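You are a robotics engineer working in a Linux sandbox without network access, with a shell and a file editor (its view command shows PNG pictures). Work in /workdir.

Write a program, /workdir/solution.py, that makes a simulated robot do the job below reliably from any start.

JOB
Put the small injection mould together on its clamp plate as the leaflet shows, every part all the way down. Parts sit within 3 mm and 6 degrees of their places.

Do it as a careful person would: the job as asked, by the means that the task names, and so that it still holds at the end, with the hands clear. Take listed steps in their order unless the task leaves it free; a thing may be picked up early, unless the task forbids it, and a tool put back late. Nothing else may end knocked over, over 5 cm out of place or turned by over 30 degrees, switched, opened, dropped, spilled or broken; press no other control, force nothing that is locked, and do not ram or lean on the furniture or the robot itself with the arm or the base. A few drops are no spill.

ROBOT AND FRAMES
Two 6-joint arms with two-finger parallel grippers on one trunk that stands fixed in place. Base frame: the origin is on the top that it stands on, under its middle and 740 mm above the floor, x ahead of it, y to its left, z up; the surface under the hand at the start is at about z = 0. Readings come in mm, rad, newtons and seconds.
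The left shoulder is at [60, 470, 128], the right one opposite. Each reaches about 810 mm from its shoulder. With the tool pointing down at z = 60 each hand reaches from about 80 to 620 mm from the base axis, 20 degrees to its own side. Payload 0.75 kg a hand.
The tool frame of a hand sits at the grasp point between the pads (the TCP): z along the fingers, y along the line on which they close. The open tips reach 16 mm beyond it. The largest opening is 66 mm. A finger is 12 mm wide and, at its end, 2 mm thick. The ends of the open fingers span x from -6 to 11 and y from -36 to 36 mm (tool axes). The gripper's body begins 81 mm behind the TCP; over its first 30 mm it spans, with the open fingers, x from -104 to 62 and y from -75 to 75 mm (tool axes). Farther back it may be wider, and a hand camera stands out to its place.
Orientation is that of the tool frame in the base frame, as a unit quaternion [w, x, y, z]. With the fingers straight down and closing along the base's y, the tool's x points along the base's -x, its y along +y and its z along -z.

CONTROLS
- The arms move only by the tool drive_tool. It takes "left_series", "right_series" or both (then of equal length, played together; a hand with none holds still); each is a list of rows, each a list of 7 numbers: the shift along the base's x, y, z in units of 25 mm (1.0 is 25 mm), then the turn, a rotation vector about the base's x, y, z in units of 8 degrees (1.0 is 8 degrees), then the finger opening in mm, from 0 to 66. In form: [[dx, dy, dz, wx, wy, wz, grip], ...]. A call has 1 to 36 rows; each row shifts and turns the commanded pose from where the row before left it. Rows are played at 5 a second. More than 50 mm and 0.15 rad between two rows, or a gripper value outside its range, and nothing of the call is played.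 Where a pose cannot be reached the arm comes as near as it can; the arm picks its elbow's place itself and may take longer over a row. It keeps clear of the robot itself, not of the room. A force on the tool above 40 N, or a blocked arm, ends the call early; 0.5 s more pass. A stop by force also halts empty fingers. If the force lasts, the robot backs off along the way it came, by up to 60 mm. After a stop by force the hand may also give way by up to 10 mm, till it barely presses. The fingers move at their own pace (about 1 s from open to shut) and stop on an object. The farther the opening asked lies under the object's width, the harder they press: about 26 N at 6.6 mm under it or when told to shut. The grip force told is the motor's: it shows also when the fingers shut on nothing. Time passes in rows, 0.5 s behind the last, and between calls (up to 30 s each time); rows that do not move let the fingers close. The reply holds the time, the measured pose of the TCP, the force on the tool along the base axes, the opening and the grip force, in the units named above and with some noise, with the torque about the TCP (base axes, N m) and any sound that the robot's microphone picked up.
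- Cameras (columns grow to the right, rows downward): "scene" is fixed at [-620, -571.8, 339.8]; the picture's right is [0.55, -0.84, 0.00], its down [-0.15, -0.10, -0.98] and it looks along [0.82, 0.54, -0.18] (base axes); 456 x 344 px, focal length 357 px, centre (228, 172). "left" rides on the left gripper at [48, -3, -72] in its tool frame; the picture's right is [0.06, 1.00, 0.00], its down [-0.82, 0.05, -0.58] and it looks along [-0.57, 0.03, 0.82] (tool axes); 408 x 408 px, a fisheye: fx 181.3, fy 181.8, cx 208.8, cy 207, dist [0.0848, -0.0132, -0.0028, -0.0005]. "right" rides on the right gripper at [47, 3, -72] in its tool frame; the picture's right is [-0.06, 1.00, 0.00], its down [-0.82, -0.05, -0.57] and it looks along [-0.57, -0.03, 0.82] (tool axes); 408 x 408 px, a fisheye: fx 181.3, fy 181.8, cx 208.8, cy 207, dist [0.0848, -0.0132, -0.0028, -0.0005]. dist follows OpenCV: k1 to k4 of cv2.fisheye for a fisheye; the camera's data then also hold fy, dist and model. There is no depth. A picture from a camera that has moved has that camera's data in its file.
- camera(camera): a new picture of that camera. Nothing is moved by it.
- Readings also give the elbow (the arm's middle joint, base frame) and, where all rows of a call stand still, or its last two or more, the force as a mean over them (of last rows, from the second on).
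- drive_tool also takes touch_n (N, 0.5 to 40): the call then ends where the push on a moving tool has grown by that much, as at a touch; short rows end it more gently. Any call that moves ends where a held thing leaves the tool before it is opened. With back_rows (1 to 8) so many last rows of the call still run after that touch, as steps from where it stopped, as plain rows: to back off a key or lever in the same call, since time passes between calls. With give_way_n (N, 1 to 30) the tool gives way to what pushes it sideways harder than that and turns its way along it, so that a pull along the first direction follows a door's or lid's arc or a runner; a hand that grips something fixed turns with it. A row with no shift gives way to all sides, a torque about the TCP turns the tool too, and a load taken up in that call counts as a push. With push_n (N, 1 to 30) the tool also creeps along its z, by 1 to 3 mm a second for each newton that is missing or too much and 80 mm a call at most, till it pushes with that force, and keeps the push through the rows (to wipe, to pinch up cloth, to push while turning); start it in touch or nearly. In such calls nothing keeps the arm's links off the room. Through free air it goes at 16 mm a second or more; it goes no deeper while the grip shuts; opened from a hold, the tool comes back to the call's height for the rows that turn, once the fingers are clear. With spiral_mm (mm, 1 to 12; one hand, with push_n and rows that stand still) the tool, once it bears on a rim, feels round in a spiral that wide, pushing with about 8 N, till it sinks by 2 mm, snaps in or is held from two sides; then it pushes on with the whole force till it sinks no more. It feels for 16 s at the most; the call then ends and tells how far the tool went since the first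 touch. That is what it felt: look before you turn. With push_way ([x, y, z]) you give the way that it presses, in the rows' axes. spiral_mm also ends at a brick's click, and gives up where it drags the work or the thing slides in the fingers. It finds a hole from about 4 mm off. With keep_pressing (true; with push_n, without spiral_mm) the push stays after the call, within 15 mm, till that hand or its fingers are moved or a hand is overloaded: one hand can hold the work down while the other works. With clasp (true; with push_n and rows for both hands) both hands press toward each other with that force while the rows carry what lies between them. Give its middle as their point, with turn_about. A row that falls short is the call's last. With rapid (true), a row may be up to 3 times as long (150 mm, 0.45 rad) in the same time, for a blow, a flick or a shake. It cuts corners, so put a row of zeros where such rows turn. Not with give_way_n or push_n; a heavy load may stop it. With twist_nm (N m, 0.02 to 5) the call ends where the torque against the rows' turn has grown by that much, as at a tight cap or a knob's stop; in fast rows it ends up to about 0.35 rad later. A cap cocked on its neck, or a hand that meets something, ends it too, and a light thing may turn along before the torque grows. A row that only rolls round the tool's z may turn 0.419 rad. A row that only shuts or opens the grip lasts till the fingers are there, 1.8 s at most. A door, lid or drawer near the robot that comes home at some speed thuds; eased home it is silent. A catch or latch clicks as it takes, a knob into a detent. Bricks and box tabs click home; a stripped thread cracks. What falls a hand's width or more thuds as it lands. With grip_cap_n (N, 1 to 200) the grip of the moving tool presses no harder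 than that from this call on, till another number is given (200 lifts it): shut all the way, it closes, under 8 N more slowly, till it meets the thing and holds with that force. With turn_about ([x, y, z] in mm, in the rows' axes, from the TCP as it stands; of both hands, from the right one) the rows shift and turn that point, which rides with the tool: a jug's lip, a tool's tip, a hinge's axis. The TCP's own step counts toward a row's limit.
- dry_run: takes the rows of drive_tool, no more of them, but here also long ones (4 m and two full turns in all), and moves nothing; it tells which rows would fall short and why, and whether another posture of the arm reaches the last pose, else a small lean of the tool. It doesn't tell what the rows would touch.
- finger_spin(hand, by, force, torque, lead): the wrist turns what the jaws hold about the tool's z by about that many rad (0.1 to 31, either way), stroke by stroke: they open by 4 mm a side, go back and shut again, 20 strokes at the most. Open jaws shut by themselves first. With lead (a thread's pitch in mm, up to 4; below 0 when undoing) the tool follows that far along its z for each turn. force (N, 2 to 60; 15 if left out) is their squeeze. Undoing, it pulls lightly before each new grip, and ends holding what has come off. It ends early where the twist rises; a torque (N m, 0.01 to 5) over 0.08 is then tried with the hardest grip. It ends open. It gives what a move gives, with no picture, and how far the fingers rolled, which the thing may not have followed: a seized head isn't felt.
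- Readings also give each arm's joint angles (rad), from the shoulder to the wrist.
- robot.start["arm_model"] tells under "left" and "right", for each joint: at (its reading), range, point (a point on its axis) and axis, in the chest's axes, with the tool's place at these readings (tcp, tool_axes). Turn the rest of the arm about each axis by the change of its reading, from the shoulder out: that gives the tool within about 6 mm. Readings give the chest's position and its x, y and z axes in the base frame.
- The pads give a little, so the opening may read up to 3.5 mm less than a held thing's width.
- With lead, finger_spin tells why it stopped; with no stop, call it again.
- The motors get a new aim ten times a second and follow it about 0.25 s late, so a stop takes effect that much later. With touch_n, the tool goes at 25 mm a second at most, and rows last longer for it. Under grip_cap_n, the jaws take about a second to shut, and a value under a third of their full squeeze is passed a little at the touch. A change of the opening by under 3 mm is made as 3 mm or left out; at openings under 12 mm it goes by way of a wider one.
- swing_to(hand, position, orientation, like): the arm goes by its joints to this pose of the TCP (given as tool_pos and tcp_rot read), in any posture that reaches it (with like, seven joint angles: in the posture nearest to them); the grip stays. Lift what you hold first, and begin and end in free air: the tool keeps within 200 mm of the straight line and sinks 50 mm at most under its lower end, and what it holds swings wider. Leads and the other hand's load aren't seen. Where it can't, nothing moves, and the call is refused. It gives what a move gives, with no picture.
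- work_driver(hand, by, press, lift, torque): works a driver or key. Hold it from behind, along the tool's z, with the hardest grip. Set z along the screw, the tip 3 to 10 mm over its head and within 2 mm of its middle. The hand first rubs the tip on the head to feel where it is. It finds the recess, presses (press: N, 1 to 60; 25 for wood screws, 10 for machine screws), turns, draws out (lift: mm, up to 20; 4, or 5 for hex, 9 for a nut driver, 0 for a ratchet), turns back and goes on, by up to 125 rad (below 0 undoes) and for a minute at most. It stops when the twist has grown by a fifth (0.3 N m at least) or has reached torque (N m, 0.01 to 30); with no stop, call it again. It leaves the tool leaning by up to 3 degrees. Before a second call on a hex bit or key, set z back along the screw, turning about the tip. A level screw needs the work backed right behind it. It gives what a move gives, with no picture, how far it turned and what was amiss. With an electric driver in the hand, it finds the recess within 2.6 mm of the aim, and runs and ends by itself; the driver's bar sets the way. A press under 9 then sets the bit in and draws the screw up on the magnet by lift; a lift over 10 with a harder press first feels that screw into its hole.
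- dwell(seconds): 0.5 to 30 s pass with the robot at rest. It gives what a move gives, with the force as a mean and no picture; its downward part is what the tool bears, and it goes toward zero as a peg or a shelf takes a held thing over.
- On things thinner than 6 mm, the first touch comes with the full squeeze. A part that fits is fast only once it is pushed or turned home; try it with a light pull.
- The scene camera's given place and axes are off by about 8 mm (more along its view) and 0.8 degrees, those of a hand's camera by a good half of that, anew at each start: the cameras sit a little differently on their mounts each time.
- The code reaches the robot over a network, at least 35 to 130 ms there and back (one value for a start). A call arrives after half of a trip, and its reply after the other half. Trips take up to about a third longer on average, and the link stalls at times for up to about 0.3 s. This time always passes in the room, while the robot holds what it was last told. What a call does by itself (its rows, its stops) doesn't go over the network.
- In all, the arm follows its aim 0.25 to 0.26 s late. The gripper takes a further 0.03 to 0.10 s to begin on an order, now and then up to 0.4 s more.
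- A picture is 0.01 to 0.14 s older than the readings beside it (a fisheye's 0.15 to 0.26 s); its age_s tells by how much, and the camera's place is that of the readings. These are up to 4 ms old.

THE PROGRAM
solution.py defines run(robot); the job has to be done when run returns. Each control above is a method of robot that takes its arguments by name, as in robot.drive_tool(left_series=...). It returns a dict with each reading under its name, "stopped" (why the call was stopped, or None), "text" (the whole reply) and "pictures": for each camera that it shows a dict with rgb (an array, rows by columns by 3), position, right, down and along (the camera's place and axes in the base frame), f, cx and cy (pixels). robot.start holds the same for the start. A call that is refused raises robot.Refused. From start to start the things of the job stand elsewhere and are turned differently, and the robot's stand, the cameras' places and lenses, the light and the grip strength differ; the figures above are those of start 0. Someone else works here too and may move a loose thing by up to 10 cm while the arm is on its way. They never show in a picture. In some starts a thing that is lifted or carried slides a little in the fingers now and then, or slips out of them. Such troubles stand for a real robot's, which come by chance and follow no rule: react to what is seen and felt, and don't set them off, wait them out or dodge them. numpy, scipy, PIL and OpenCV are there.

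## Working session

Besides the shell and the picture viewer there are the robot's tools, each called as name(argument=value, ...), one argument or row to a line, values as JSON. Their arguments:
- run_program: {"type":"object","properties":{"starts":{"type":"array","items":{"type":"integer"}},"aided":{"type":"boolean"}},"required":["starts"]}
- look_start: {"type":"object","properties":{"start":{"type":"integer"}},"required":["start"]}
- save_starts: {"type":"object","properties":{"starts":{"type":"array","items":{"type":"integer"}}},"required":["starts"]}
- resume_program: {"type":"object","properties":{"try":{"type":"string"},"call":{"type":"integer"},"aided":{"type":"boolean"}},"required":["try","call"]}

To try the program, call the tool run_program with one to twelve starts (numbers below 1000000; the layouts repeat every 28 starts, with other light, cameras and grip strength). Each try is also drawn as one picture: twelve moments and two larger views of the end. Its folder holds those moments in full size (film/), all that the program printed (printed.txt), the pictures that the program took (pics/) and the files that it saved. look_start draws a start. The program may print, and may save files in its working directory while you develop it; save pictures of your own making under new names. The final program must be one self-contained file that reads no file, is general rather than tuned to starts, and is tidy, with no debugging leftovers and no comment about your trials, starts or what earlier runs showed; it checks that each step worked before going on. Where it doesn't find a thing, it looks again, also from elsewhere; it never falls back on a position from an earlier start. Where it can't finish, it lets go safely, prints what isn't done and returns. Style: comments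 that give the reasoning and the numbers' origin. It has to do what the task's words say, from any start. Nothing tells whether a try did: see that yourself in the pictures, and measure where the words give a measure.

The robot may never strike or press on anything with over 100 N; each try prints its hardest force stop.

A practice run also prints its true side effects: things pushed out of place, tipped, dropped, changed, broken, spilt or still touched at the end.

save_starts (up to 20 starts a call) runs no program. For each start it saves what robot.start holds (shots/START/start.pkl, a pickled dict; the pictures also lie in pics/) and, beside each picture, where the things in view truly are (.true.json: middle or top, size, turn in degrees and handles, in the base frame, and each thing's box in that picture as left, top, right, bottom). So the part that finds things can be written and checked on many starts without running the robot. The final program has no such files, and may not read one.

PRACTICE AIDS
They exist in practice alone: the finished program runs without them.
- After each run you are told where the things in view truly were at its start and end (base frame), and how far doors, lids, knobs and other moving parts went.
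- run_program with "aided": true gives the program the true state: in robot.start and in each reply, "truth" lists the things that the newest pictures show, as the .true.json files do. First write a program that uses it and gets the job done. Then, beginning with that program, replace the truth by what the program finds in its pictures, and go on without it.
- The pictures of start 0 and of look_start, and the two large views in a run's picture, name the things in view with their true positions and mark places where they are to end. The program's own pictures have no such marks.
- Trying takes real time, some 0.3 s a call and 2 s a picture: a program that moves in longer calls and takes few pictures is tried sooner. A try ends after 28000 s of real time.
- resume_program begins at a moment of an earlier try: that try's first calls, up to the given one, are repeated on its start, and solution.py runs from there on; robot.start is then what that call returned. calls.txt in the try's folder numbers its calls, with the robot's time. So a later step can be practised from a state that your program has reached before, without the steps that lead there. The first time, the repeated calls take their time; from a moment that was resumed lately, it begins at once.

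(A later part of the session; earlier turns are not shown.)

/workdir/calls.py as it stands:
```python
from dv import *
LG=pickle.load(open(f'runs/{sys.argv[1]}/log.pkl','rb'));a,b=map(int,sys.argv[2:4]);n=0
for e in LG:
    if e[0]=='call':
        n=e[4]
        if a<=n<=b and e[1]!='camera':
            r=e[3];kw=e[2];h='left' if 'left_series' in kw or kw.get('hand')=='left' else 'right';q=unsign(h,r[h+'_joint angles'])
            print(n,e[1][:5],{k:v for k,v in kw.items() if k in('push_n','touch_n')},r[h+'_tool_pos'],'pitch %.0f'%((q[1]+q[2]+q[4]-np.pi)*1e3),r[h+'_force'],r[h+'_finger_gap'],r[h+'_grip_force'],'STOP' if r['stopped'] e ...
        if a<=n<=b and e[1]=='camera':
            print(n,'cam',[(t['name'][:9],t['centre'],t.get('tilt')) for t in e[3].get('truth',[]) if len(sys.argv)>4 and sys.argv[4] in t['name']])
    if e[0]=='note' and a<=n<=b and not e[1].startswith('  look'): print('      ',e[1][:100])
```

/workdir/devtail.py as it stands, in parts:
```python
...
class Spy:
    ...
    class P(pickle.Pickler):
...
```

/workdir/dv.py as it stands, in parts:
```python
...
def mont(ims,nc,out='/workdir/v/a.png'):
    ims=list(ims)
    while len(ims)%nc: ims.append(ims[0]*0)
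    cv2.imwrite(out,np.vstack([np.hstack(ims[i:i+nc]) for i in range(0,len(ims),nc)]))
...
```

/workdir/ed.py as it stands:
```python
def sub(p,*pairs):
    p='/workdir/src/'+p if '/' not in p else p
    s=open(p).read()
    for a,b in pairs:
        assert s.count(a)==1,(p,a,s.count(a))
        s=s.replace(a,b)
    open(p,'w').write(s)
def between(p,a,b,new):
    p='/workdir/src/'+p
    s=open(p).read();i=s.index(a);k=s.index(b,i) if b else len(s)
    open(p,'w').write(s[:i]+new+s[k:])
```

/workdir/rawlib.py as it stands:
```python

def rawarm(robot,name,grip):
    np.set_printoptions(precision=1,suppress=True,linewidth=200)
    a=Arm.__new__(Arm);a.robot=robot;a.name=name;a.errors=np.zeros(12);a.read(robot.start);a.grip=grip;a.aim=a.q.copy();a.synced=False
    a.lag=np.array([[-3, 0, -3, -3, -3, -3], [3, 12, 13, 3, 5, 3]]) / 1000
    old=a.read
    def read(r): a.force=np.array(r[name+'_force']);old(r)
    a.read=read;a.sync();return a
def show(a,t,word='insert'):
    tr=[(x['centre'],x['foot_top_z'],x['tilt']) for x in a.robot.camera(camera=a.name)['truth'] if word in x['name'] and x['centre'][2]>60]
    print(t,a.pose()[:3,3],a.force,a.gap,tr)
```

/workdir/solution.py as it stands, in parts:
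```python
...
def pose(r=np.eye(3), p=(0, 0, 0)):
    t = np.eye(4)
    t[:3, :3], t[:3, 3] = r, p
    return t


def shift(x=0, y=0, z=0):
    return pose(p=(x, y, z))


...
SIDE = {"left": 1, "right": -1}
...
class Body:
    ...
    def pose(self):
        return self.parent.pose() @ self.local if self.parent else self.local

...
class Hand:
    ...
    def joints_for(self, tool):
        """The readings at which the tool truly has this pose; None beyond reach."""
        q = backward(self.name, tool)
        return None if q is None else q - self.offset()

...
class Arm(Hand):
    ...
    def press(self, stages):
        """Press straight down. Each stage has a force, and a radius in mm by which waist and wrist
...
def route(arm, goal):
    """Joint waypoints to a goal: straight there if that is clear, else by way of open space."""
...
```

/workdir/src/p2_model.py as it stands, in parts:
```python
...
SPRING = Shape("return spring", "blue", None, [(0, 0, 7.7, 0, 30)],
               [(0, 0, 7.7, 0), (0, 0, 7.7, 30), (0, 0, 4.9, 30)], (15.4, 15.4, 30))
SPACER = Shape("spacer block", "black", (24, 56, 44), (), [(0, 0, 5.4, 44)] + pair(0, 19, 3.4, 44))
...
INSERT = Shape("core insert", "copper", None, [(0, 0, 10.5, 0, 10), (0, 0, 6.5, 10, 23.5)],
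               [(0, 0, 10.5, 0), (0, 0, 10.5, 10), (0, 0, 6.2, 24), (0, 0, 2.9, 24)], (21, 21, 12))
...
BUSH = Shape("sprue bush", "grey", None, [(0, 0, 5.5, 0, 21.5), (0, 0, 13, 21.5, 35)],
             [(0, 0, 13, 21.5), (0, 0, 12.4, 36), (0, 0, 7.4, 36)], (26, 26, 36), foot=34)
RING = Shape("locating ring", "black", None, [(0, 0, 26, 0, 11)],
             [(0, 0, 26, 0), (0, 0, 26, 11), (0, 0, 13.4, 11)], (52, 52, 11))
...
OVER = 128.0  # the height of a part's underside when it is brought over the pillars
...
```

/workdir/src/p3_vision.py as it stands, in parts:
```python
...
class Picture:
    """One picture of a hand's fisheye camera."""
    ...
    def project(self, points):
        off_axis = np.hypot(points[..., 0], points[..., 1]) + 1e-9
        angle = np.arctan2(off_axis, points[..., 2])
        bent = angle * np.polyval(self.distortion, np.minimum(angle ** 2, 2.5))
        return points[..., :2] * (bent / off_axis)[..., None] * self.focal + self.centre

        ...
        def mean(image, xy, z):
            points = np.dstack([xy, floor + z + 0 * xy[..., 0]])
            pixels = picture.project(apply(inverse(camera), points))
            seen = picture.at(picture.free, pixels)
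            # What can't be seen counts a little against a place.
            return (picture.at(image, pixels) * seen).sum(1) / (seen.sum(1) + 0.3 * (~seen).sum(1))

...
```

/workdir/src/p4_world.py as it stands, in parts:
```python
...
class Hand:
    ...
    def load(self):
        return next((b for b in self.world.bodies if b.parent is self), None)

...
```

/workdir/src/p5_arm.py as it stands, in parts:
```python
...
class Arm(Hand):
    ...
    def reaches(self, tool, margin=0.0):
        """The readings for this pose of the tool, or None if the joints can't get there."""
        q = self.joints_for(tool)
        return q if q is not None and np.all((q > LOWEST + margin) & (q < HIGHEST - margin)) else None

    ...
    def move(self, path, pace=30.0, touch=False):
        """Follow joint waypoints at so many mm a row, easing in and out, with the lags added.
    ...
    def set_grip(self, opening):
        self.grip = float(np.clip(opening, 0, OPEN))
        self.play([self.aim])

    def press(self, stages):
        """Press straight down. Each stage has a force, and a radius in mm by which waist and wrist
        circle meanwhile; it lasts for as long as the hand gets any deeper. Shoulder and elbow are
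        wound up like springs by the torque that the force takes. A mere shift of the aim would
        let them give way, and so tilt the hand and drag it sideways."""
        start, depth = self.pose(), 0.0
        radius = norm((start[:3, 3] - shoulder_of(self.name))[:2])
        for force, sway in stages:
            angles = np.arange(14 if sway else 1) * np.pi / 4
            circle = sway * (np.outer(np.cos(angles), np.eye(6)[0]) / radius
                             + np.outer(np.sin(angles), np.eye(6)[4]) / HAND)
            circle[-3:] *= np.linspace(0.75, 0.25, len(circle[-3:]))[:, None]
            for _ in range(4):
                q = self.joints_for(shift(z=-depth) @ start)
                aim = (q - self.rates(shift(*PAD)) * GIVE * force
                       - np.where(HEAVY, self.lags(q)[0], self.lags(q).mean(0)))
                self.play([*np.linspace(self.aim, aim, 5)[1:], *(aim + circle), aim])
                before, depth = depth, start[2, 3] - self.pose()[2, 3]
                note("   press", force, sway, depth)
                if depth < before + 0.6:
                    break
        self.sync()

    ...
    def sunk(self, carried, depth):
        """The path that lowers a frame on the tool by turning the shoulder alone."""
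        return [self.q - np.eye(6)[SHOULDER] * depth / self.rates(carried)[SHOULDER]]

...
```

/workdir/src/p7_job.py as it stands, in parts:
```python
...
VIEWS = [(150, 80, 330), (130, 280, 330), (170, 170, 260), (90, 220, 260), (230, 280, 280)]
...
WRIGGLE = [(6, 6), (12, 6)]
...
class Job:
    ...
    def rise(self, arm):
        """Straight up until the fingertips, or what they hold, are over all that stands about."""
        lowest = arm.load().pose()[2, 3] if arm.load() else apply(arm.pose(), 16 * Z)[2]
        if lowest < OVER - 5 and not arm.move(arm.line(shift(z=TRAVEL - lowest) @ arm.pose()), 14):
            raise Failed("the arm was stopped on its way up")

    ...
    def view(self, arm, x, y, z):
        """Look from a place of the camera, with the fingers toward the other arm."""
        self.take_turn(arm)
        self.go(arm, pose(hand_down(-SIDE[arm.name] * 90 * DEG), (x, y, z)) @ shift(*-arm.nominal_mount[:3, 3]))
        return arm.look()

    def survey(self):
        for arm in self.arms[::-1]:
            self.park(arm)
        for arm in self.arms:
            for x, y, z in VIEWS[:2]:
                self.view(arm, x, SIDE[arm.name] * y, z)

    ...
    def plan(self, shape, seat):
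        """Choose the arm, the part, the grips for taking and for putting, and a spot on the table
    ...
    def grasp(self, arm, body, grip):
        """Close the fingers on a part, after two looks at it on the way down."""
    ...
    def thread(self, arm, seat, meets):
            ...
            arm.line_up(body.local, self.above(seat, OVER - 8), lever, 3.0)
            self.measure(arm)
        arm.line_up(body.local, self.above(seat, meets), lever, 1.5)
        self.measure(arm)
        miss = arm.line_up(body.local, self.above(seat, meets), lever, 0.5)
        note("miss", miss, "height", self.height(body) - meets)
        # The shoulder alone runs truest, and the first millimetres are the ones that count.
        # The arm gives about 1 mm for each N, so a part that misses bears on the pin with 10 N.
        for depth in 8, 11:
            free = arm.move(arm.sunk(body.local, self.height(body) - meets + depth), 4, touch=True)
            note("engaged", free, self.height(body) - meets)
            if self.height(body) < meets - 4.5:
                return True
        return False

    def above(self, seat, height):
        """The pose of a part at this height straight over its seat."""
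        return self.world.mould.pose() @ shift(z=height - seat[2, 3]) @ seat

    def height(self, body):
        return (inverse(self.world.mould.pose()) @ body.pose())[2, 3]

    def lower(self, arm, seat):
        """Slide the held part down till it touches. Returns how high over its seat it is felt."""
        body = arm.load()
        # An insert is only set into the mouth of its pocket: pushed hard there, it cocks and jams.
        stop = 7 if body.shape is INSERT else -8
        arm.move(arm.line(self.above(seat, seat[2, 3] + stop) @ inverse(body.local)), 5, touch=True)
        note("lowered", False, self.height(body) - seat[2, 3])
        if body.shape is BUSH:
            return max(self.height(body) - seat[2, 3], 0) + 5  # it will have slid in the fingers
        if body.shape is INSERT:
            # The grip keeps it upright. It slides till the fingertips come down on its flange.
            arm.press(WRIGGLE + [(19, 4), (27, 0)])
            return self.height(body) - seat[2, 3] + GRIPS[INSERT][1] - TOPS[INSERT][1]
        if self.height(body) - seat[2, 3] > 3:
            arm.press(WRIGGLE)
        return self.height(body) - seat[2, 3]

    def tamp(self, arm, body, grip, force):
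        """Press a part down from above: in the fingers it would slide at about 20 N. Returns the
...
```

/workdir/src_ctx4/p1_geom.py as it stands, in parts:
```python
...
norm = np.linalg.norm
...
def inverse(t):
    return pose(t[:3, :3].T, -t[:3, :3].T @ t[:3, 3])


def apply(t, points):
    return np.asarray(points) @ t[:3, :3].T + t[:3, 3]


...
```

View /workdir/v/a.png

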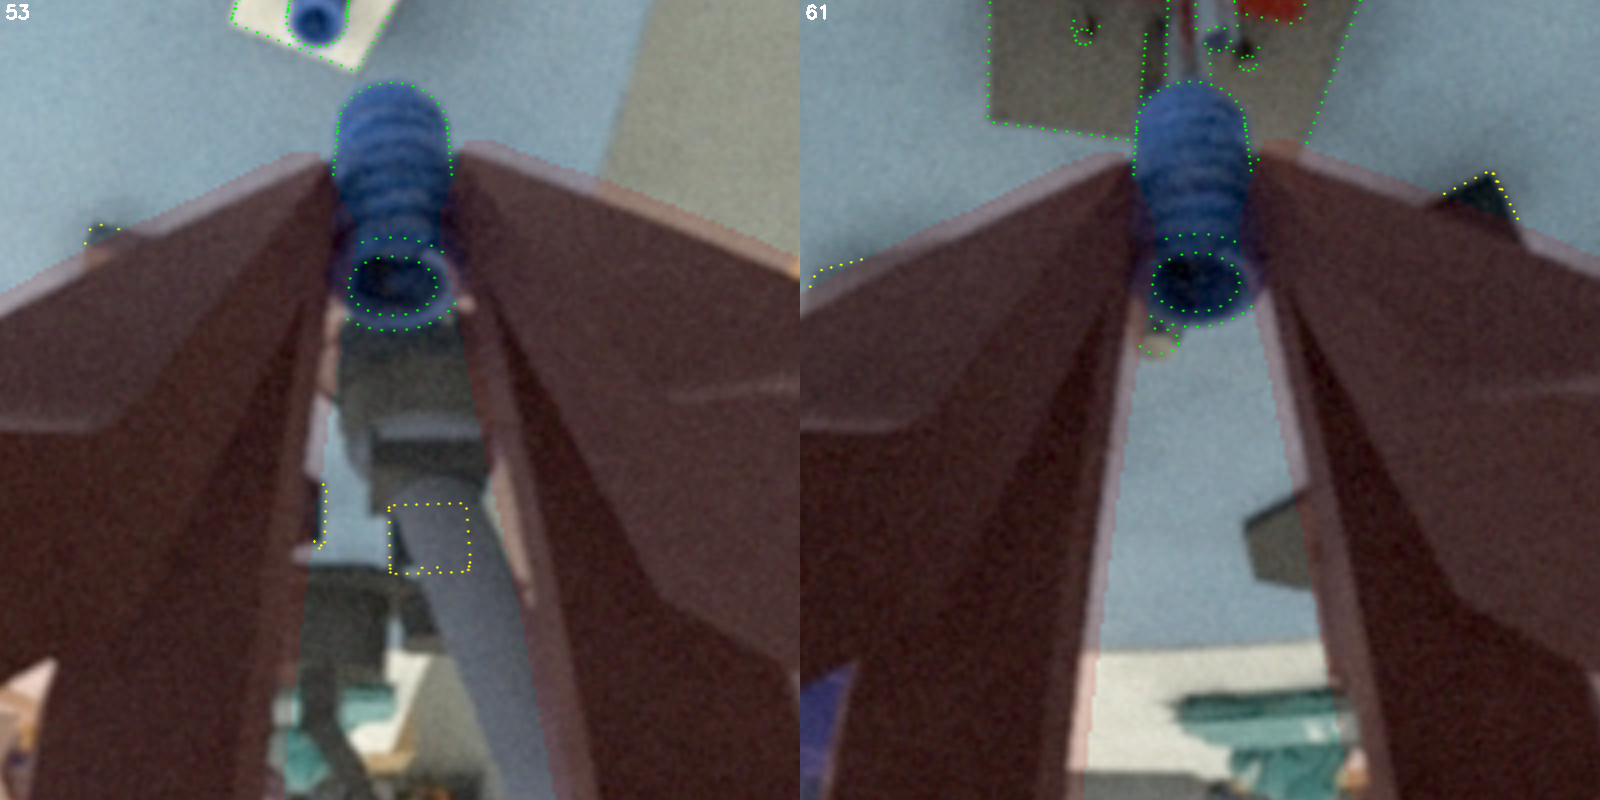

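```bash
cd /workdir && cat > t13.py <<'E'
from dv import *
import collections
R=collections.defaultdict(list)
for run in sorted(sum([glob.glob(f'runs/{p}*') for p in sys.argv[1:]],[])):
    LG=pickle.load(open(run+'/log.pkl','rb'));C={e[4]:e for e in LG if e[0]=='call'}
    name=None
    for e in LG:
        if e[0]=='note' and e[1].startswith('PLAN'): name=' '.join(e[1].split()[1:3]);locs=[];st=None;first=True
        if e[0]=='state': st=e
        if e[0]=='note' and e[1].startswith('    held'): locs.append(np.array([float(x) for x in e[1].split('[')[1].split(']')[0].split()]))
        if e[0]=='note' and e[1].startswith('miss') and first:
            first=False
            _,n,h,cam,mount,gap,bodies,_,npart=st
            held=max([b for b in bodies if b[0].startswith(name) and b[1] is not None],key=lambda b:b[1][2,3]);M=bodies[0][1]
            tr=C[n][3].get('truth',[]);tm=[t for t in tr if 'clamp' in t['name']];tp=[t for t in tr if name in t['name']]
            if not tm or not tp: continue
            tp=max(tp,key=lambda t:t['centre'][2]);H=tp['size'][2]
            if tp['centre'][2]<80: continue
            est=apply(held[1],Z*H/2)-apply(M,Z*53.5);true=np.array(tp['centre'])-tm[0]['centre']
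            err=est-true;ray=apply(held[1],Z*H/2)-cam[:3,3];ray/=norm(ray)
            hz=ray*(1,1,0);hz/=norm(hz);side=np.cross(Z,hz)
            R[name].append((run[-6:],h[0],err@hz,err@side,err[2],ray[2],(locs[-1]-locs[0])[0],(locs[-1]-locs[0])[2]))
for k,v in R.items():
    a=np.array([x[2:] for x in v]);print(k,len(v),'along-ray-horiz, side, z, rayz, dx, dz: mean',a.mean(0),'sd',a.std(0))
    for x in v:
        if np.hypot(x[2],x[3])>1.9: print('    ',x[:2],np.array(x[2:]))
E
python3 t13.py 018 019 022
```

```text
return spring 44 along-ray-horiz, side, z, rayz, dx, dz: mean [ 0.74 -0.01  0.23 -0.87 -0.23  0.04] sd [1.05 0.56 1.25 0.06 0.86 0.98]
     ('art100', 'l') [ 1.99 -0.53 -0.33 -0.76  0.11 -0.57]
     ('art103', 'r') [ 3.41 -1.26 -1.74 -0.75 -4.15  3.66]
     ('art104', 'r') [ 3.08  0.25 -2.15 -0.76 -0.6   0.63]
     ('art108', 'l') [ 1.84 -0.69 -0.74 -0.8  -0.82  1.34]
     ('art108', 'r') [ 4.26 -0.92 -2.73 -0.64 -0.62  1.35]
spacer block 44 along-ray-horiz, side, z, rayz, dx, dz: mean [ 0.67 -0.04  1.02 -0.87  0.02  0.47] sd [0.47 0.79 0.66 0.06 0.24 1.33]
     ('tart65', 'l') [ 1.4   1.35  0.76 -0.91  0.02  0.  ]
core plate 22 along-ray-horiz, side, z, rayz, dx, dz: mean [ 0.05  0.08  1.17 -0.87  0.02  0.58] sd [0.54 0.9  0.73 0.02 0.05 1.61]
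     ('tart72', 'l') [-0.24  1.91  1.44 -0.87  0.01  0.02]
core insert 48 along-ray-horiz, side, z, rayz, dx, dz: mean [ 0.36 -0.06 -0.03 -0.88  0.01  0.06] sd [0.75 0.49 1.26 0.05 0.27 0.59]
     ('art108', 'r') [ 1.94 -0.21 -1.38 -0.82 -0.02 -0.3 ]
     ('art111', 'r') [ 3.83 -0.37 -5.1  -0.95 -0.64  1.45]
cavity plate 21 along-ray-horiz, side, z, rayz, dx, dz: mean [ 0.21  0.07  0.78 -0.85 -0.31  0.23] sd [0.51 0.87 0.77 0.06 1.49 1.55]
sprue bush 21 along-ray-horiz, side, z, rayz, dx, dz: mean [ 1.32  0.09 -1.79 -0.84  0.33  0.11] sd [0.59 0.47 0.87 0.05 0.28 0.38]
     ('tart12', 'l') [ 2.3   0.37 -2.73 -0.88  0.06  0.59]
     ('tart18', 'r') [ 1.97 -0.21 -3.2  -0.87  0.    0.49]
     ('tart29', 'l') [ 1.99  0.37 -3.64 -0.86  0.07  0.45]
     ('start3', 'r') [ 2.32 -0.43 -2.89 -0.86 -0.02  0.44]
     ('art109', 'l') [ 1.97  0.64 -2.45 -0.88  0.33  0.66]
locating ring 21 along-ray-horiz, side, z, rayz, dx, dz: mean [ 0.57  0.08 -0.24 -0.87  0.03 -0.13] sd [0.4  0.53 0.47 0.07 0.11 0.15]
```

```bash
cd /workdir && python3 calls.py 022_start103 312 356 bush | grep -E "cam|engaged|touch|lowered" | cut -c1-150; cat src/p[0-5]*.py rawlib.py > solution.py; cat >> solution.py <<'E'

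def note(*a): print(*a)
def run(robot):
    a=rawarm(robot,'right',0)
    def sh(t): print(t,a.pose()[:3,3],a.force,a.gap,[(x['name'][:9],x['centre'],x['tilt']) for x in robot.camera(camera='right')['truth'] if ('spring' in x['name'] or 'sprue' in x['name']) and x['centre'][2]>40 or 'clamp' in x['name']])
    sh('start')
    for r in 3,5,7:
        a.press([(5,r)]);sh(r)
E
```

```text
312 cam [('sprue bus', [3.0, -226.0, 152.0], 2)]
314 cam [('sprue bus', [131.0, 65.0, 150.0], 3)]
317 cam [('sprue bus', [132.0, 60.0, 130.0], 4)]
324 drive {'touch_n': 20} [123.6, 65.2, 148.2] pitch -247 [-1.8, -6.7, 4.9] 25.0 25.7 
       engaged True -3.46
325 drive {'touch_n': 20} [123.6, 65.3, 148.0] pitch -245 [-0.7, -9.6, 6.0] 25.0 26.1 
       engaged True -3.62
328 cam [('sprue bus', [130.0, 62.0, 149.0], 4)]
331 cam [('sprue bus', [132.0, 61.0, 130.0], 4)]
337 drive {'touch_n': 20} [122.9, 64.3, 147.9] pitch -254 [-1.4, -8.1, 2.8] 25.0 26.4 
       engaged True -3.61
338 drive {'touch_n': 20} [123.0, 65.0, 147.8] pitch -256 [-1.2, -4.2, 6.2] 25.0 25.7 
       engaged True -3.72
341 cam [('sprue bus', [130.0, 61.0, 150.0], 4)]
344 cam [('sprue bus', [131.0, 62.0, 132.0], 5)]
348 drive {'touch_n': 20} [122.8, 64.2, 147.6] pitch -262 [-0.7, -8.7, 6.8] 25.0 26.3 
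       engaged True -3.61
349 drive {'touch_n': 20} [122.9, 65.5, 145.5] pitch -257 [-1.0, -3.6, 7.8] 25.0 26.5 
       engaged True -5.80
350 drive {'touch_n': 20} [123.2, 64.3, 143.0] pitch -311 [0.6, 3.0, 11.4] 25.0 25.5 
       lowered False 12.98
356 drive {'touch_n': 20} [123.7, 64.6, 153.0] pitch -171 [-0.8, -8.9, 2.0] 0.0 17.6 
```

resume_program(
  try="022_start103",
  call=62,
  aided=true,
)

```text
start 103: the program ran to its end; ended at 187 s after 20 calls; force stops 0; side effects: md spring1 is still touched; picture: runs/023_start103/film.png
truly, at the start (base frame, mm): mould clamp plate middle [131.0, 63.0, 54.0], turned -110.0 degrees; spacer block middle [79.0, 211.0, 22.0], turned -60.0 degrees; spacer block middle [-23.0, 250.0, 22.0], turned -88.0 degrees; ejector pin plate middle [153.0, 307.0, 39.0], turned -64.0 degrees; return spring middle [37.0, -154.0, 31.0], turned -115.0 degrees; return spring middle [21.0, -189.0, 31.0], turned -115.0 degrees; core plate middle [259.0, 268.0, 10.0], turned -83.0 degrees; core insert middle [235.0, -13.0, 12.0], turned -110.0 degrees; core insert middle [172.0, -187.0, 12.0], turned -68.0 degrees; cavity plate middle [261.0, -212.0, 11.0], turned -85.0 degrees; sprue bush middle [4.0, -227.0, 30.0], turned -115.0 degrees; locating ring middle [164.0, -250.0, 6.0], turned -109.0 degrees; mould leaflet middle [471.0, 114.0, 133.0], turned -103.0 degrees; sensor cover middle [559.0, 561.0, 25.0], turned -89.0 degrees; brass bush middle [554.0, -491.0, 15.0], turned 0.0 degrees; brass bush middle [554.0, -448.0, 15.0], turned 0.0 degrees
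truly, at the end (base frame, mm): mould clamp plate middle [130.0, 53.0, 54.0], turned -110.0 degrees; spacer block middle [79.0, 211.0, 22.0], turned -60.0 degrees; spacer block middle [-23.0, 250.0, 22.0], turned -88.0 degrees; ejector pin plate middle [130.0, 53.0, 55.0], turned -110.0 degrees; return spring middle [37.0, -154.0, 31.0], turned -115.0 degrees; return spring middle [143.0, 89.0, 45.0], turned -117.0 degrees; core plate middle [259.0, 268.0, 10.0], turned -83.0 degrees; core insert middle [235.0, -13.0, 12.0], turned -110.0 degrees; core insert middle [172.0, -187.0, 12.0], turned -68.0 degrees; cavity plate middle [261.0, -212.0, 11.0], turned -85.0 degrees; sprue bush middle [4.0, -227.0, 30.0], turned -115.0 degrees; locating ring middle [164.0, -250.0, 6.0], turned -109.0 degrees; parts block middle [20.0, -193.0, 13.0], turned -115.0 degrees; mould leaflet middle [471.0, 114.0, 133.0], turned -103.0 degrees; sensor cover middle [559.0, 561.0, 25.0], turned -89.0 degrees
start [136.6  97.7 118.3] [ 0.7 -0.8  0. ] 13.8 [('mould cla', [131.0, 63.0, 54.0], 0), ('return sp', [143.0, 95.0, 95.0], 2)]
   press 5 3 8.097395785736126
   press 5 3 13.33876042241684
   press 5 3 17.109750174982054
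   press 5 3 20.007521294373703
3 [136.7  97.4  98.5] [1.3 6.5 1.2] 13.8 [('mould cla', [131.0, 62.0, 54.0], 0), ('return sp', [143.0, 97.0, 75.0], 7)]
   press 5 5 9.408959084142396
   press 5 5 21.991910821895573
   press 5 5 31.369931371088086
   press 5 5 32.25742263535875
5 [136.6  94.2  66.4] [-0.2 -3.1 -0.9] 13.8 [('mould cla', [130.0, 56.0, 54.0], 0), ('return sp', [143.0, 92.0, 45.0], 0)]
   press 5 7 1.4261884752223466
   press 5 7 2.6735911616882504
   press 5 7 3.986166311443668
   press 5 7 5.088465834690936
7 [137.   91.9  61.5] [0.1 4.5 3.2] 13.8 [('mould cla', [130.0, 53.0, 54.0], 0), ('return sp', [143.0, 89.0, 45.0], 0)]
```

```bash
cd /workdir && python3 - <<'E'
from ed import *
sub('p5_arm.py',
('def press(self, stages):','def press(self, stages, enough=np.inf):'),
('''circle meanwhile; it lasts for as long as the hand gets any deeper. Shoulder and elbow are
        wound up like springs by the torque that the force takes. A mere shift of the aim would
        let them give way, and so tilt the hand and drag it sideways."""''',
'''circle meanwhile; it lasts for as long as the hand gets any deeper, up to a depth that is
        enough. Shoulder and elbow are wound up like springs by the torque that the force takes. A
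        mere shift of the aim would let them give way, and so tilt the hand and drag it sideways."""'''),
('''            for _ in range(4):
                q = self.joints_for(shift(z=-depth) @ start)
''','''            for _ in range(4):
                if depth > enough:
                    break
                q = self.joints_for(shift(z=-depth) @ start)
'''))
between('p7_job.py','        for depth in 8, 11:','    def above','''        free = arm.move(arm.sunk(body.local, self.height(body) - meets + 8), 4, touch=True)
        note("engaged", free, self.height(body) - meets)
        if self.height(body) > meets - 4.5:
            # A small part's distance from the camera can be 4 mm off: feel round for the way in.
            arm.press([(5, 3), (5, 5), (5, 7)], self.height(body) - meets + 5.5)
            note("engaged", False, self.height(body) - meets)
        return self.height(body) < meets - 4.5

''')
sub('p7_job.py',
('''        if body.shape is BUSH:
            return max(self.height(body) - seat[2, 3], 0) + 5  # it will have slid in the fingers
''',''),
('''            arm.press(WRIGGLE)
        return self.height(body) - seat[2, 3]
''','''            arm.press(WRIGGLE)
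        felt = self.height(body) - seat[2, 3]
        return max(felt, 0) + 5 if body.shape is BUSH else felt  # the bush slides in the fingers
'''))
sub('p2_model.py',('(0, 0, 12.4, 36), (0, 0, 7.4, 36)','(0, 0, 12.2, 36), (0, 0, 7.3, 36)'))
E
cat > dropx.py <<'E'

def let_fall(arm, path, part):
    """follow a share of the path, opening the fingers under way"""
    n = max(2, int(len(path) * part)); old = arm.robot
    class R:
        Refused = old.Refused
        def __getattr__(s, k): return getattr(old, k)
        def drive_tool(s, **kw):
            rows = kw[arm.name + '_series']
            for r in rows[max(0, len(rows) - 5):]: r[6] = min(66, arm.gap + 12)
            return old.drive_tool(**kw)
    arm.robot = R(); arm.move(path[:n], 25); arm.robot = old
    arm.set_grip(0)
E
./mk.sh; cat dropx.py >> solution.py; cat >> solution.py <<'E'
def _run(robot):
    job = Job(robot); job.survey(); rng = np.random.default_rng(int(robot.start['left_tool_pos'][0] * 10))
    for shape, x, z in (SPRING, 38, 30), (SPRING, -38, 30), (BUSH, 0, 80), (SPACER, 62, 16), (SPACER, -62, 16), (INSERT, 20, 70), (INSERT, -20, 70), (RING, 0, 102):
        try:
            take, put, arm, body, spot = job.plan(shape, shift(x, 0, z))
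            job.grasp(arm, body, take); job.rise(arm)
            q = arm.reaches(job.world.mould.pose() @ shift(x, 0, OVER) @ put, -0.04)
            part = rng.uniform(0.1, 0.9); let_fall(arm, route(arm, q), part)
            p = body.pose()[:3, 3]; job.world.bodies.remove(body)
            note('DROP', shape.name, part, p)
            job.view(arm, p[0] + 20, p[1], 240)
        except Failed as e: note('FAILED', e)
    for arm in job.arms:
        for x, y, z in VIEWS[:3]: job.view(arm, x, SIDE[arm.name] * y, z)
E
```

```text
(no output)
```

run_program(
  starts=[100,102,107,110],
  aided=true,
)

```text
start 100: the program ran to its end; ended at 290 s after 143 calls; force stops 0; side effects: md sprue was dropped, not set down; md riser0 was dropped, not set down; md ring was dropped, not set down; picture: runs/024_start100/film.png
truly, at the start (base frame, mm): mould clamp plate middle [128.0, 112.0, 54.0], turned -87.0 degrees; spacer block middle [3.0, 174.0, 22.0], turned -79.0 degrees; spacer block middle [42.0, 309.0, 22.0], turned -78.0 degrees; ejector pin plate middle [119.0, 291.0, 39.0], turned -95.0 degrees; return spring middle [57.0, -128.0, 31.0], turned -95.0 degrees; return spring middle [53.0, -166.0, 31.0], turned -95.0 degrees; core plate middle [204.0, 326.0, 10.0], turned -90.0 degrees; core insert middle [118.0, -32.0, 12.0], turned -96.0 degrees; core insert middle [0.0, -97.0, 12.0], turned -93.0 degrees; cavity plate middle [217.0, -91.0, 11.0], turned -129.0 degrees; sprue bush middle [50.0, -208.0, 30.0], turned -95.0 degrees; locating ring middle [127.0, -248.0, 6.0], turned -71.0 degrees; mould leaflet middle [460.0, 155.0, 133.0], turned -95.0 degrees; brass bush middle [554.0, -491.0, 15.0], turned 0.0 degrees; brass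 bush middle [554.0, -411.0, 15.0], turned 0.0 degrees; brass bush middle [606.0, -412.0, 15.0], turned 0.0 degrees
truly, at the end (base frame, mm): mould clamp plate middle [128.0, 112.0, 54.0], turned -87.0 degrees; spacer block middle [9.0, 209.0, 12.0], turned 151.0 degrees; spacer block middle [41.0, 307.0, 22.0], turned -78.0 degrees; ejector pin plate middle [119.0, 291.0, 39.0], turned -95.0 degrees; return spring middle [29.0, -62.0, 7.0], turned -122.0 degrees; return spring middle [63.0, -77.0, 7.0], turned 74.0 degrees; core plate middle [204.0, 326.0, 10.0], turned -90.0 degrees; core insert middle [130.0, -15.0, 12.0], turned -110.0 degrees; core insert middle [215.0, -96.0, 34.0], turned -1.0 degrees; cavity plate middle [217.0, -91.0, 11.0], turned -129.0 degrees; sprue bush middle [60.0, 28.0, 18.0], turned 85.0 degrees; locating ring middle [144.0, -173.0, 6.0], turned -69.0 degrees; parts block middle [52.0, -167.0, 13.0], turned -95.0 degrees; mould leaflet middle [460.0, 155.0, 133.0], turned -95.0 degrees

start 102: the program ran to its end; ended at 259 s after 132 calls; force stops 0; side effects: none; picture: runs/024_start102/film.png
truly, at the start (base frame, mm): mould clamp plate middle [156.0, 4.0, 54.0], turned -69.0 degrees; spacer block middle [17.0, 81.0, 22.0], turned -100.0 degrees; spacer block middle [34.0, 221.0, 22.0], turned -94.0 degrees; ejector pin plate middle [124.0, 225.0, 39.0], turned -82.0 degrees; return spring middle [9.0, -234.0, 31.0], turned -101.0 degrees; return spring middle [2.0, -271.0, 31.0], turned -101.0 degrees; core plate middle [247.0, 224.0, 10.0], turned -67.0 degrees; core insert middle [168.0, -139.0, 12.0], turned -96.0 degrees; core insert middle [-13.0, -179.0, 12.0], turned -81.0 degrees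; cavity plate middle [243.0, -324.0, 11.0], turned -90.0 degrees; sprue bush middle [-6.0, -312.0, 30.0], turned -101.0 degrees; locating ring middle [96.0, -312.0, 6.0], turned -101.0 degrees; mould leaflet middle [469.0, -4.0, 133.0], turned -100.0 degrees; parts bin middle [630.0, 490.0, 60.0], turned -89.0 degrees
truly, at the end (base frame, mm): mould clamp plate middle [156.0, 4.0, 54.0], turned -69.0 degrees; spacer block middle [226.0, 147.0, 12.0], turned 55.0 degrees; spacer block middle [35.0, 221.0, 22.0], turned -94.0 degrees; ejector pin plate middle [124.0, 225.0, 39.0], turned -82.0 degrees; return spring middle [129.0, -217.0, 7.0], turned -116.0 degrees; return spring middle [162.0, -280.0, 7.0], turned -105.0 degrees; core plate middle [251.0, 228.0, 10.0], turned -63.0 degrees; core insert middle [168.0, -139.0, 12.0], turned -96.0 degrees; core insert middle [104.0, -81.0, 12.0], turned -75.0 degrees; cavity plate middle [243.0, -324.0, 11.0], turned -91.0 degrees; sprue bush middle [67.0, -251.0, 18.0], turned -132.0 degrees; locating ring middle [117.0, -248.0, 6.0], turned -99.0 degrees; parts block middle [1.0, -275.0, 13.0], turned -100.0 degrees; mould leaflet middle [469.0, -4.0, 133.0], turned -100.0 degrees

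start 107: the program ran to its end; ended at 283 s after 145 calls; force stops 0; side effects: md riser0 on the floor; picture: runs/024_start107/film.png
truly, at the start (base frame, mm): mould clamp plate middle [115.0, 8.0, 54.0], turned 89.0 degrees; spacer block middle [143.0, -144.0, 22.0], turned 97.0 degrees; spacer block middle [236.0, -242.0, 22.0], turned 101.0 degrees; ejector pin plate middle [119.0, -278.0, 39.0], turned 91.0 degrees; return spring middle [259.0, 139.0, 31.0], turned 105.0 degrees; return spring middle [249.0, 176.0, 31.0], turned 105.0 degrees; core plate middle [19.0, -257.0, 10.0], turned 73.0 degrees; core insert middle [221.0, 9.0, 12.0], turned 93.0 degrees; core insert middle [97.0, 142.0, 12.0], turned 93.0 degrees; cavity plate middle [20.0, 209.0, 11.0], turned 105.0 degrees; sprue bush middle [238.0, 216.0, 30.0], turned 105.0 degrees; locating ring middle [207.0, 317.0, 6.0], turned 75.0 degrees; parts block middle [248.0, 180.0, 13.0], turned 105.0 degrees
truly, at the end (base frame, mm):

start 110: the program ran to its end; ended at 236 s after 130 calls; force stops 0; side effects: md spring0 on the floor; md spring1 on the floor; md sprue on the floor; md sprue was dropped, not set down; md ring was dropped, not set down; picture: runs/024_start110/film.png
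truly, at the start (base frame, mm): mould clamp plate middle [119.0, -13.0, 54.0], turned 99.0 degrees; spacer block middle [130.0, -149.0, 22.0], turned 99.0 degrees; spacer block middle [261.0, -177.0, 22.0], turned 94.0 degrees; ejector pin plate middle [107.0, -296.0, 39.0], turned 103.0 degrees; return spring middle [207.0, 238.0, 31.0], turned 54.0 degrees; return spring middle [230.0, 269.0, 31.0], turned 54.0 degrees; core plate middle [26.0, -251.0, 10.0], turned 91.0 degrees; core insert middle [229.0, 44.0, 12.0], turned 105.0 degrees; core insert middle [98.0, 141.0, 12.0], turned 69.0 degrees; cavity plate middle [0.0, 177.0, 11.0], turned 74.0 degrees; sprue bush middle [254.0, 302.0, 30.0], turned 54.0 degrees; locating ring middle [113.0, 302.0, 6.0], turned 112.0 degrees; parts block middle [232.0, 272.0, 13.0], turned 54.0 degrees
truly, at the end (base frame, mm): mould clamp plate middle [119.0, -13.0, 54.0], turned 99.0 degrees; spacer block middle [128.0, -140.0, 22.0], turned 106.0 degrees; spacer block middle [214.0, -124.0, 22.0], turned 90.0 degrees; ejector pin plate middle [107.0, -296.0, 39.0], turned 103.0 degrees; core plate middle [26.0, -251.0, 10.0], turned 91.0 degrees; core insert middle [274.0, -2.0, 9.0], turned 65.0 degrees; core insert middle [59.0, 189.0, 12.0], turned 69.0 degrees; cavity plate middle [0.0, 177.0, 11.0], turned 74.0 degrees; locating ring middle [126.0, 196.0, 6.0], turned 109.0 degrees; parts block middle [232.0, 272.0, 13.0], turned 54.0 degrees; mould leaflet middle [-213.0, 46.0, 133.0], turned 79.0 degrees
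```

```bash
cd /workdir && python3 - <<'E'
from dv import *
ims=[]
for run in sorted(glob.glob('runs/024*')):
    L=pickle.load(open(run+'/log.pkl','rb'));print(run)
    for i,e in enumerate(L):
        if e[0]=='note' and e[1].startswith(('DROP','FAILED')):
            nx=[x for x in L[i:] if x[0]=='call' and x[1]=='camera'][0];w=e[1].split()[2]
            p=np.array([float(x) for x in e[1].split('[')[1].split(']')[0].split()]) if '[' in e[1] else None
            ts=[t for t in nx[3]['truth'] if w in t['name'] and 'parts' not in t['name']]
            if p is None or not ts: print('  ',e[1]);continue
            t=min(ts,key=lambda t:norm(t['centre'][:2]-p[:2]));print('  ',e[1][5:],nx[4],t['centre'],t['size'],t['tilt'],t['foot_top_z'])
            if run[-3:] in('100','102') and w in('spring','bush','block') and len(ims)<12:
                pic=list(nx[3]['pictures'].values())[0];P=Picture(pic);cam=[x for x in L[i:] if x[0]=='state'][0][3]
                u=P.project(apply(inverse(cam),[t['centre']]))[0]
                im=cv2.getRectSubPix(pic['rgb'][:,:,::-1].copy(),(80,80),tuple(map(float,u)));ims.append(cv2.resize(im,None,fx=3.5,fy=3.5,interpolation=cv2.INTER_CUBIC))
mont(ims,5)
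E
```

```text
runs/024_start100
   return spring 0.62 [116.33  14.26 162.1 ] 28 [49.0, -48.0, 7.0] [16.0, 16.0, 30.0] 90 [-3.0, 18.0]
   return spring 0.70 [ 95.3    6.35 154.39] 43 [49.0, -48.0, 7.0] [16.0, 16.0, 30.0] 90 [-3.0, 18.0]
   sprue bush 0.56 [ 76.09  -3.99 179.15] 57 [60.0, 28.0, 18.0] [26.0, 26.0, 36.0] 180 [0.0, 36.0]
   spacer block 0.12 [ 29.64 168.91 130.99] 72 [9.0, 209.0, 12.0] [24.0, 56.0, 44.0] 90 [0.0, 24.0]
   spacer block 0.18 [ 42.04 275.53 146.08] 86 [41.0, 307.0, 22.0] [24.0, 56.0, 44.0] 0 [0.0, 44.0]
   core insert 0.42 [129.11  27.55 145.52] 99 [130.0, -15.0, 12.0] [21.0, 21.0, 24.0] 0 [0.0, 24.0]
   core insert 0.54 [ 205.8  -219.93  175.67] 114 [215.0, -96.0, 34.0] [21.0, 21.0, 24.0] 0 [22.0, 46.0]
   locating ring 0.39 [ 150.18 -108.6   181.95] 129 [144.0, -173.0, 6.0] [52.0, 52.0, 11.0] 0 [0.0, 11.0]
runs/024_start102
   return spring 0.41 [ 198.84 -254.6   165.66] 27 [129.0, -218.0, 7.0] [16.0, 16.0, 30.0] 90 [-3.0, 18.0]
   return spring 0.55 [ 185.35 -249.72  166.51] 41 [162.0, -280.0, 7.0] [16.0, 16.0, 30.0] 90 [-3.0, 18.0]
   sprue bush 0.42 [ 138.42 -246.71  154.84] 55 [67.0, -251.0, 18.0] [26.0, 26.0, 36.0] 180 [0.0, 36.0]
   spacer block 0.13 [ 47.97 188.29 138.03] 70 [35.0, 221.0, 22.0] [24.0, 56.0, 44.0] 0 [0.0, 44.0]
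   spacer block 0.86 [208.39  51.49 149.4 ] 84 [226.0, 147.0, 12.0] [24.0, 56.0, 44.0] 90 [0.0, 24.0]
   FAILED the core insert is not where it was
   core insert 0.89 [143.88 -33.08 134.8 ] 104 [104.0, -81.0, 12.0] [21.0, 21.0, 24.0] 0 [0.0, 24.0]
   locating ring 0.37 [ 118.02 -193.9   173.2 ] 118 [129.0, -217.0, 7.0] [16.0, 16.0, 30.0] 90 [-3.0, 18.0]
runs/024_start107
   return spring 0.15 [227.36 105.3  133.17] 29 [268.0, 152.0, 33.0] [16.0, 16.0, 30.0] 90 [23.0, 44.0]
   return spring 0.81 [160.59   7.81 135.48] 43 [56.0, 9.0, 15.0] [16.0, 16.0, 30.0] 176 [0.0, 31.0]
   sprue bush 0.56 [197.14  94.01 141.42] 58 [-126.0, -51.0, 13.0] [26.0, 26.0, 36.0] 90 [-2.0, 28.0]
   spacer block 0.65 [139.99   4.69 149.35] 75 [236.0, -242.0, 22.0] [24.0, 56.0, 44.0] 0 [0.0, 44.0]
   spacer block 0.22 [ 231.66 -209.31  136.43] 90 [233.0, -241.0, 22.0] [24.0, 56.0, 44.0] 0 [0.0, 44.0]
   core insert 0.67 [173.79  21.88 136.03] 104 [209.0, 6.0, 12.0] [21.0, 21.0, 24.0] 0 [0.0, 24.0]
   FAILED a pose is out of reach
   core insert 0.57 [166.5   -6.38 131.82] 117 [201.0, 76.0, 10.0] [21.0, 21.0, 24.0] 90 [-3.0, 23.0]
   locating ring 0.54 [212.49 158.43 156.06] 132 [267.0, 152.0, 33.0] [16.0, 16.0, 30.0] 90 [23.0, 44.0]
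runs/024_start110
   return spring 0.59 [182.72 108.63 143.15] 28 [230.0, 269.0, 31.0] [16.0, 16.0, 30.0] 0 [16.0, 46.0]
   return spring 0.47 [236.5  111.85 160.55] 42 [255.0, 177.0, 7.0] [16.0, 16.0, 30.0] 90 [-3.0, 18.0]
   sprue bush 0.54 [243.94 126.85 150.34] 56 [790.0, -131.0, -722.0] [26.0, 26.0, 36.0] 180 [-740.0, -704.0]
   spacer block 0.32 [144.66 -89.41 142.24] 71 [128.0, -140.0, 22.0] [24.0, 56.0, 44.0] 0 [0.0, 44.0]
   spacer block 0.88 [160.15 -81.84 129.91] 85 [128.0, -140.0, 22.0] [24.0, 56.0, 44.0] 0 [0.0, 44.0]
   core insert 0.55 [179.8   32.26 135.64] 99 [274.0, -2.0, 9.0] [21.0, 21.0, 24.0] 106 [-7.0, 25.0]
   FAILED a pose is out of reach
   FAILED the core insert is not where it was
   locating ring 0.51 [142.81 139.43 172.19] 117 [126.0, 196.0, 6.0] [52.0, 52.0, 11.0] 0 [0.0, 11.0]
```

View /workdir/v/a.png

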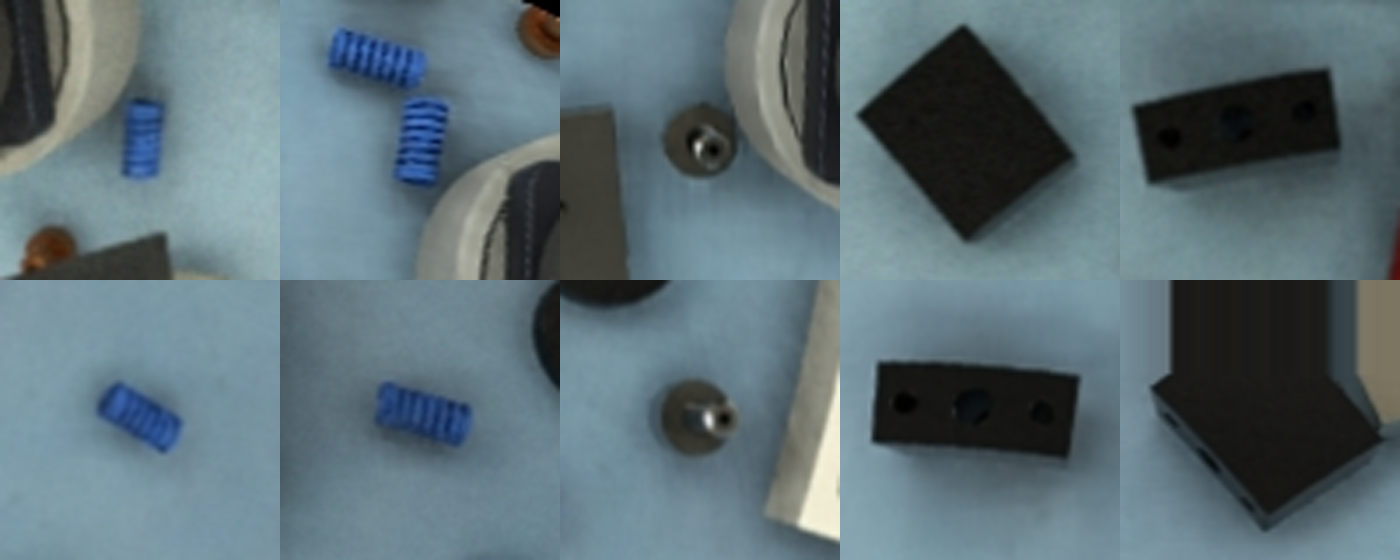

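```bash
cd /workdir && python3 - <<'E'
from dv import *
ims=[]
L=pickle.load(open('runs/019_start57/log.pkl','rb'));C={e[4]:e for e in L if e[0]=='call'};k=0
for e in L:
    if e[0]=='state' and e[1]>326 and k<10:
        n=e[1];k+=1;r=C[n][3];t=[t for t in r['truth'] if 'cavity' in t['name']]
        if not t: continue
        pic=r['pictures'][e[2]];u=Picture(pic).project(apply(inverse(e[3]),[t[0]['centre']]))[0];print(n,e[2],e[3][:3,3],t[0]['centre'],t[0]['tilt'],t[0]['yaw'])
        ims.append(cv2.resize(cv2.getRectSubPix(pic['rgb'][:,:,::-1].copy(),(150,150),tuple(map(float,u))),None,fx=2.2,fy=2.2,interpolation=cv2.INTER_CUBIC))
mont(ims[:8],4)
E
```

```text
330 left [148.82  84.28 338.87] [113.0, 98.0, 28.0] 90 41.0
332 left [168.19 176.37 271.53] [113.0, 98.0, 28.0] 90 41.0
335 right [157.75 -78.43 325.07] [113.0, 98.0, 28.0] 90 41.0
338 left [ 91.55 225.52 268.56] [113.0, 98.0, 28.0] 90 41.0
340 left [129.51 283.6  339.9 ] [113.0, 98.0, 28.0] 90 41.0
342 left [229.22 284.83 290.4 ] [113.0, 98.0, 28.0] 90 41.0
345 right [ 177.57 -169.2   257.87] [113.0, 98.0, 28.0] 90 41.0
347 right [  95.65 -220.45  258.77] [113.0, 98.0, 28.0] 90 41.0
349 right [ 140.31 -282.21  329.27] [113.0, 98.0, 28.0] 90 41.0
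351 right [ 234.65 -275.76  279.81] [113.0, 98.0, 28.0] 90 41.0
```

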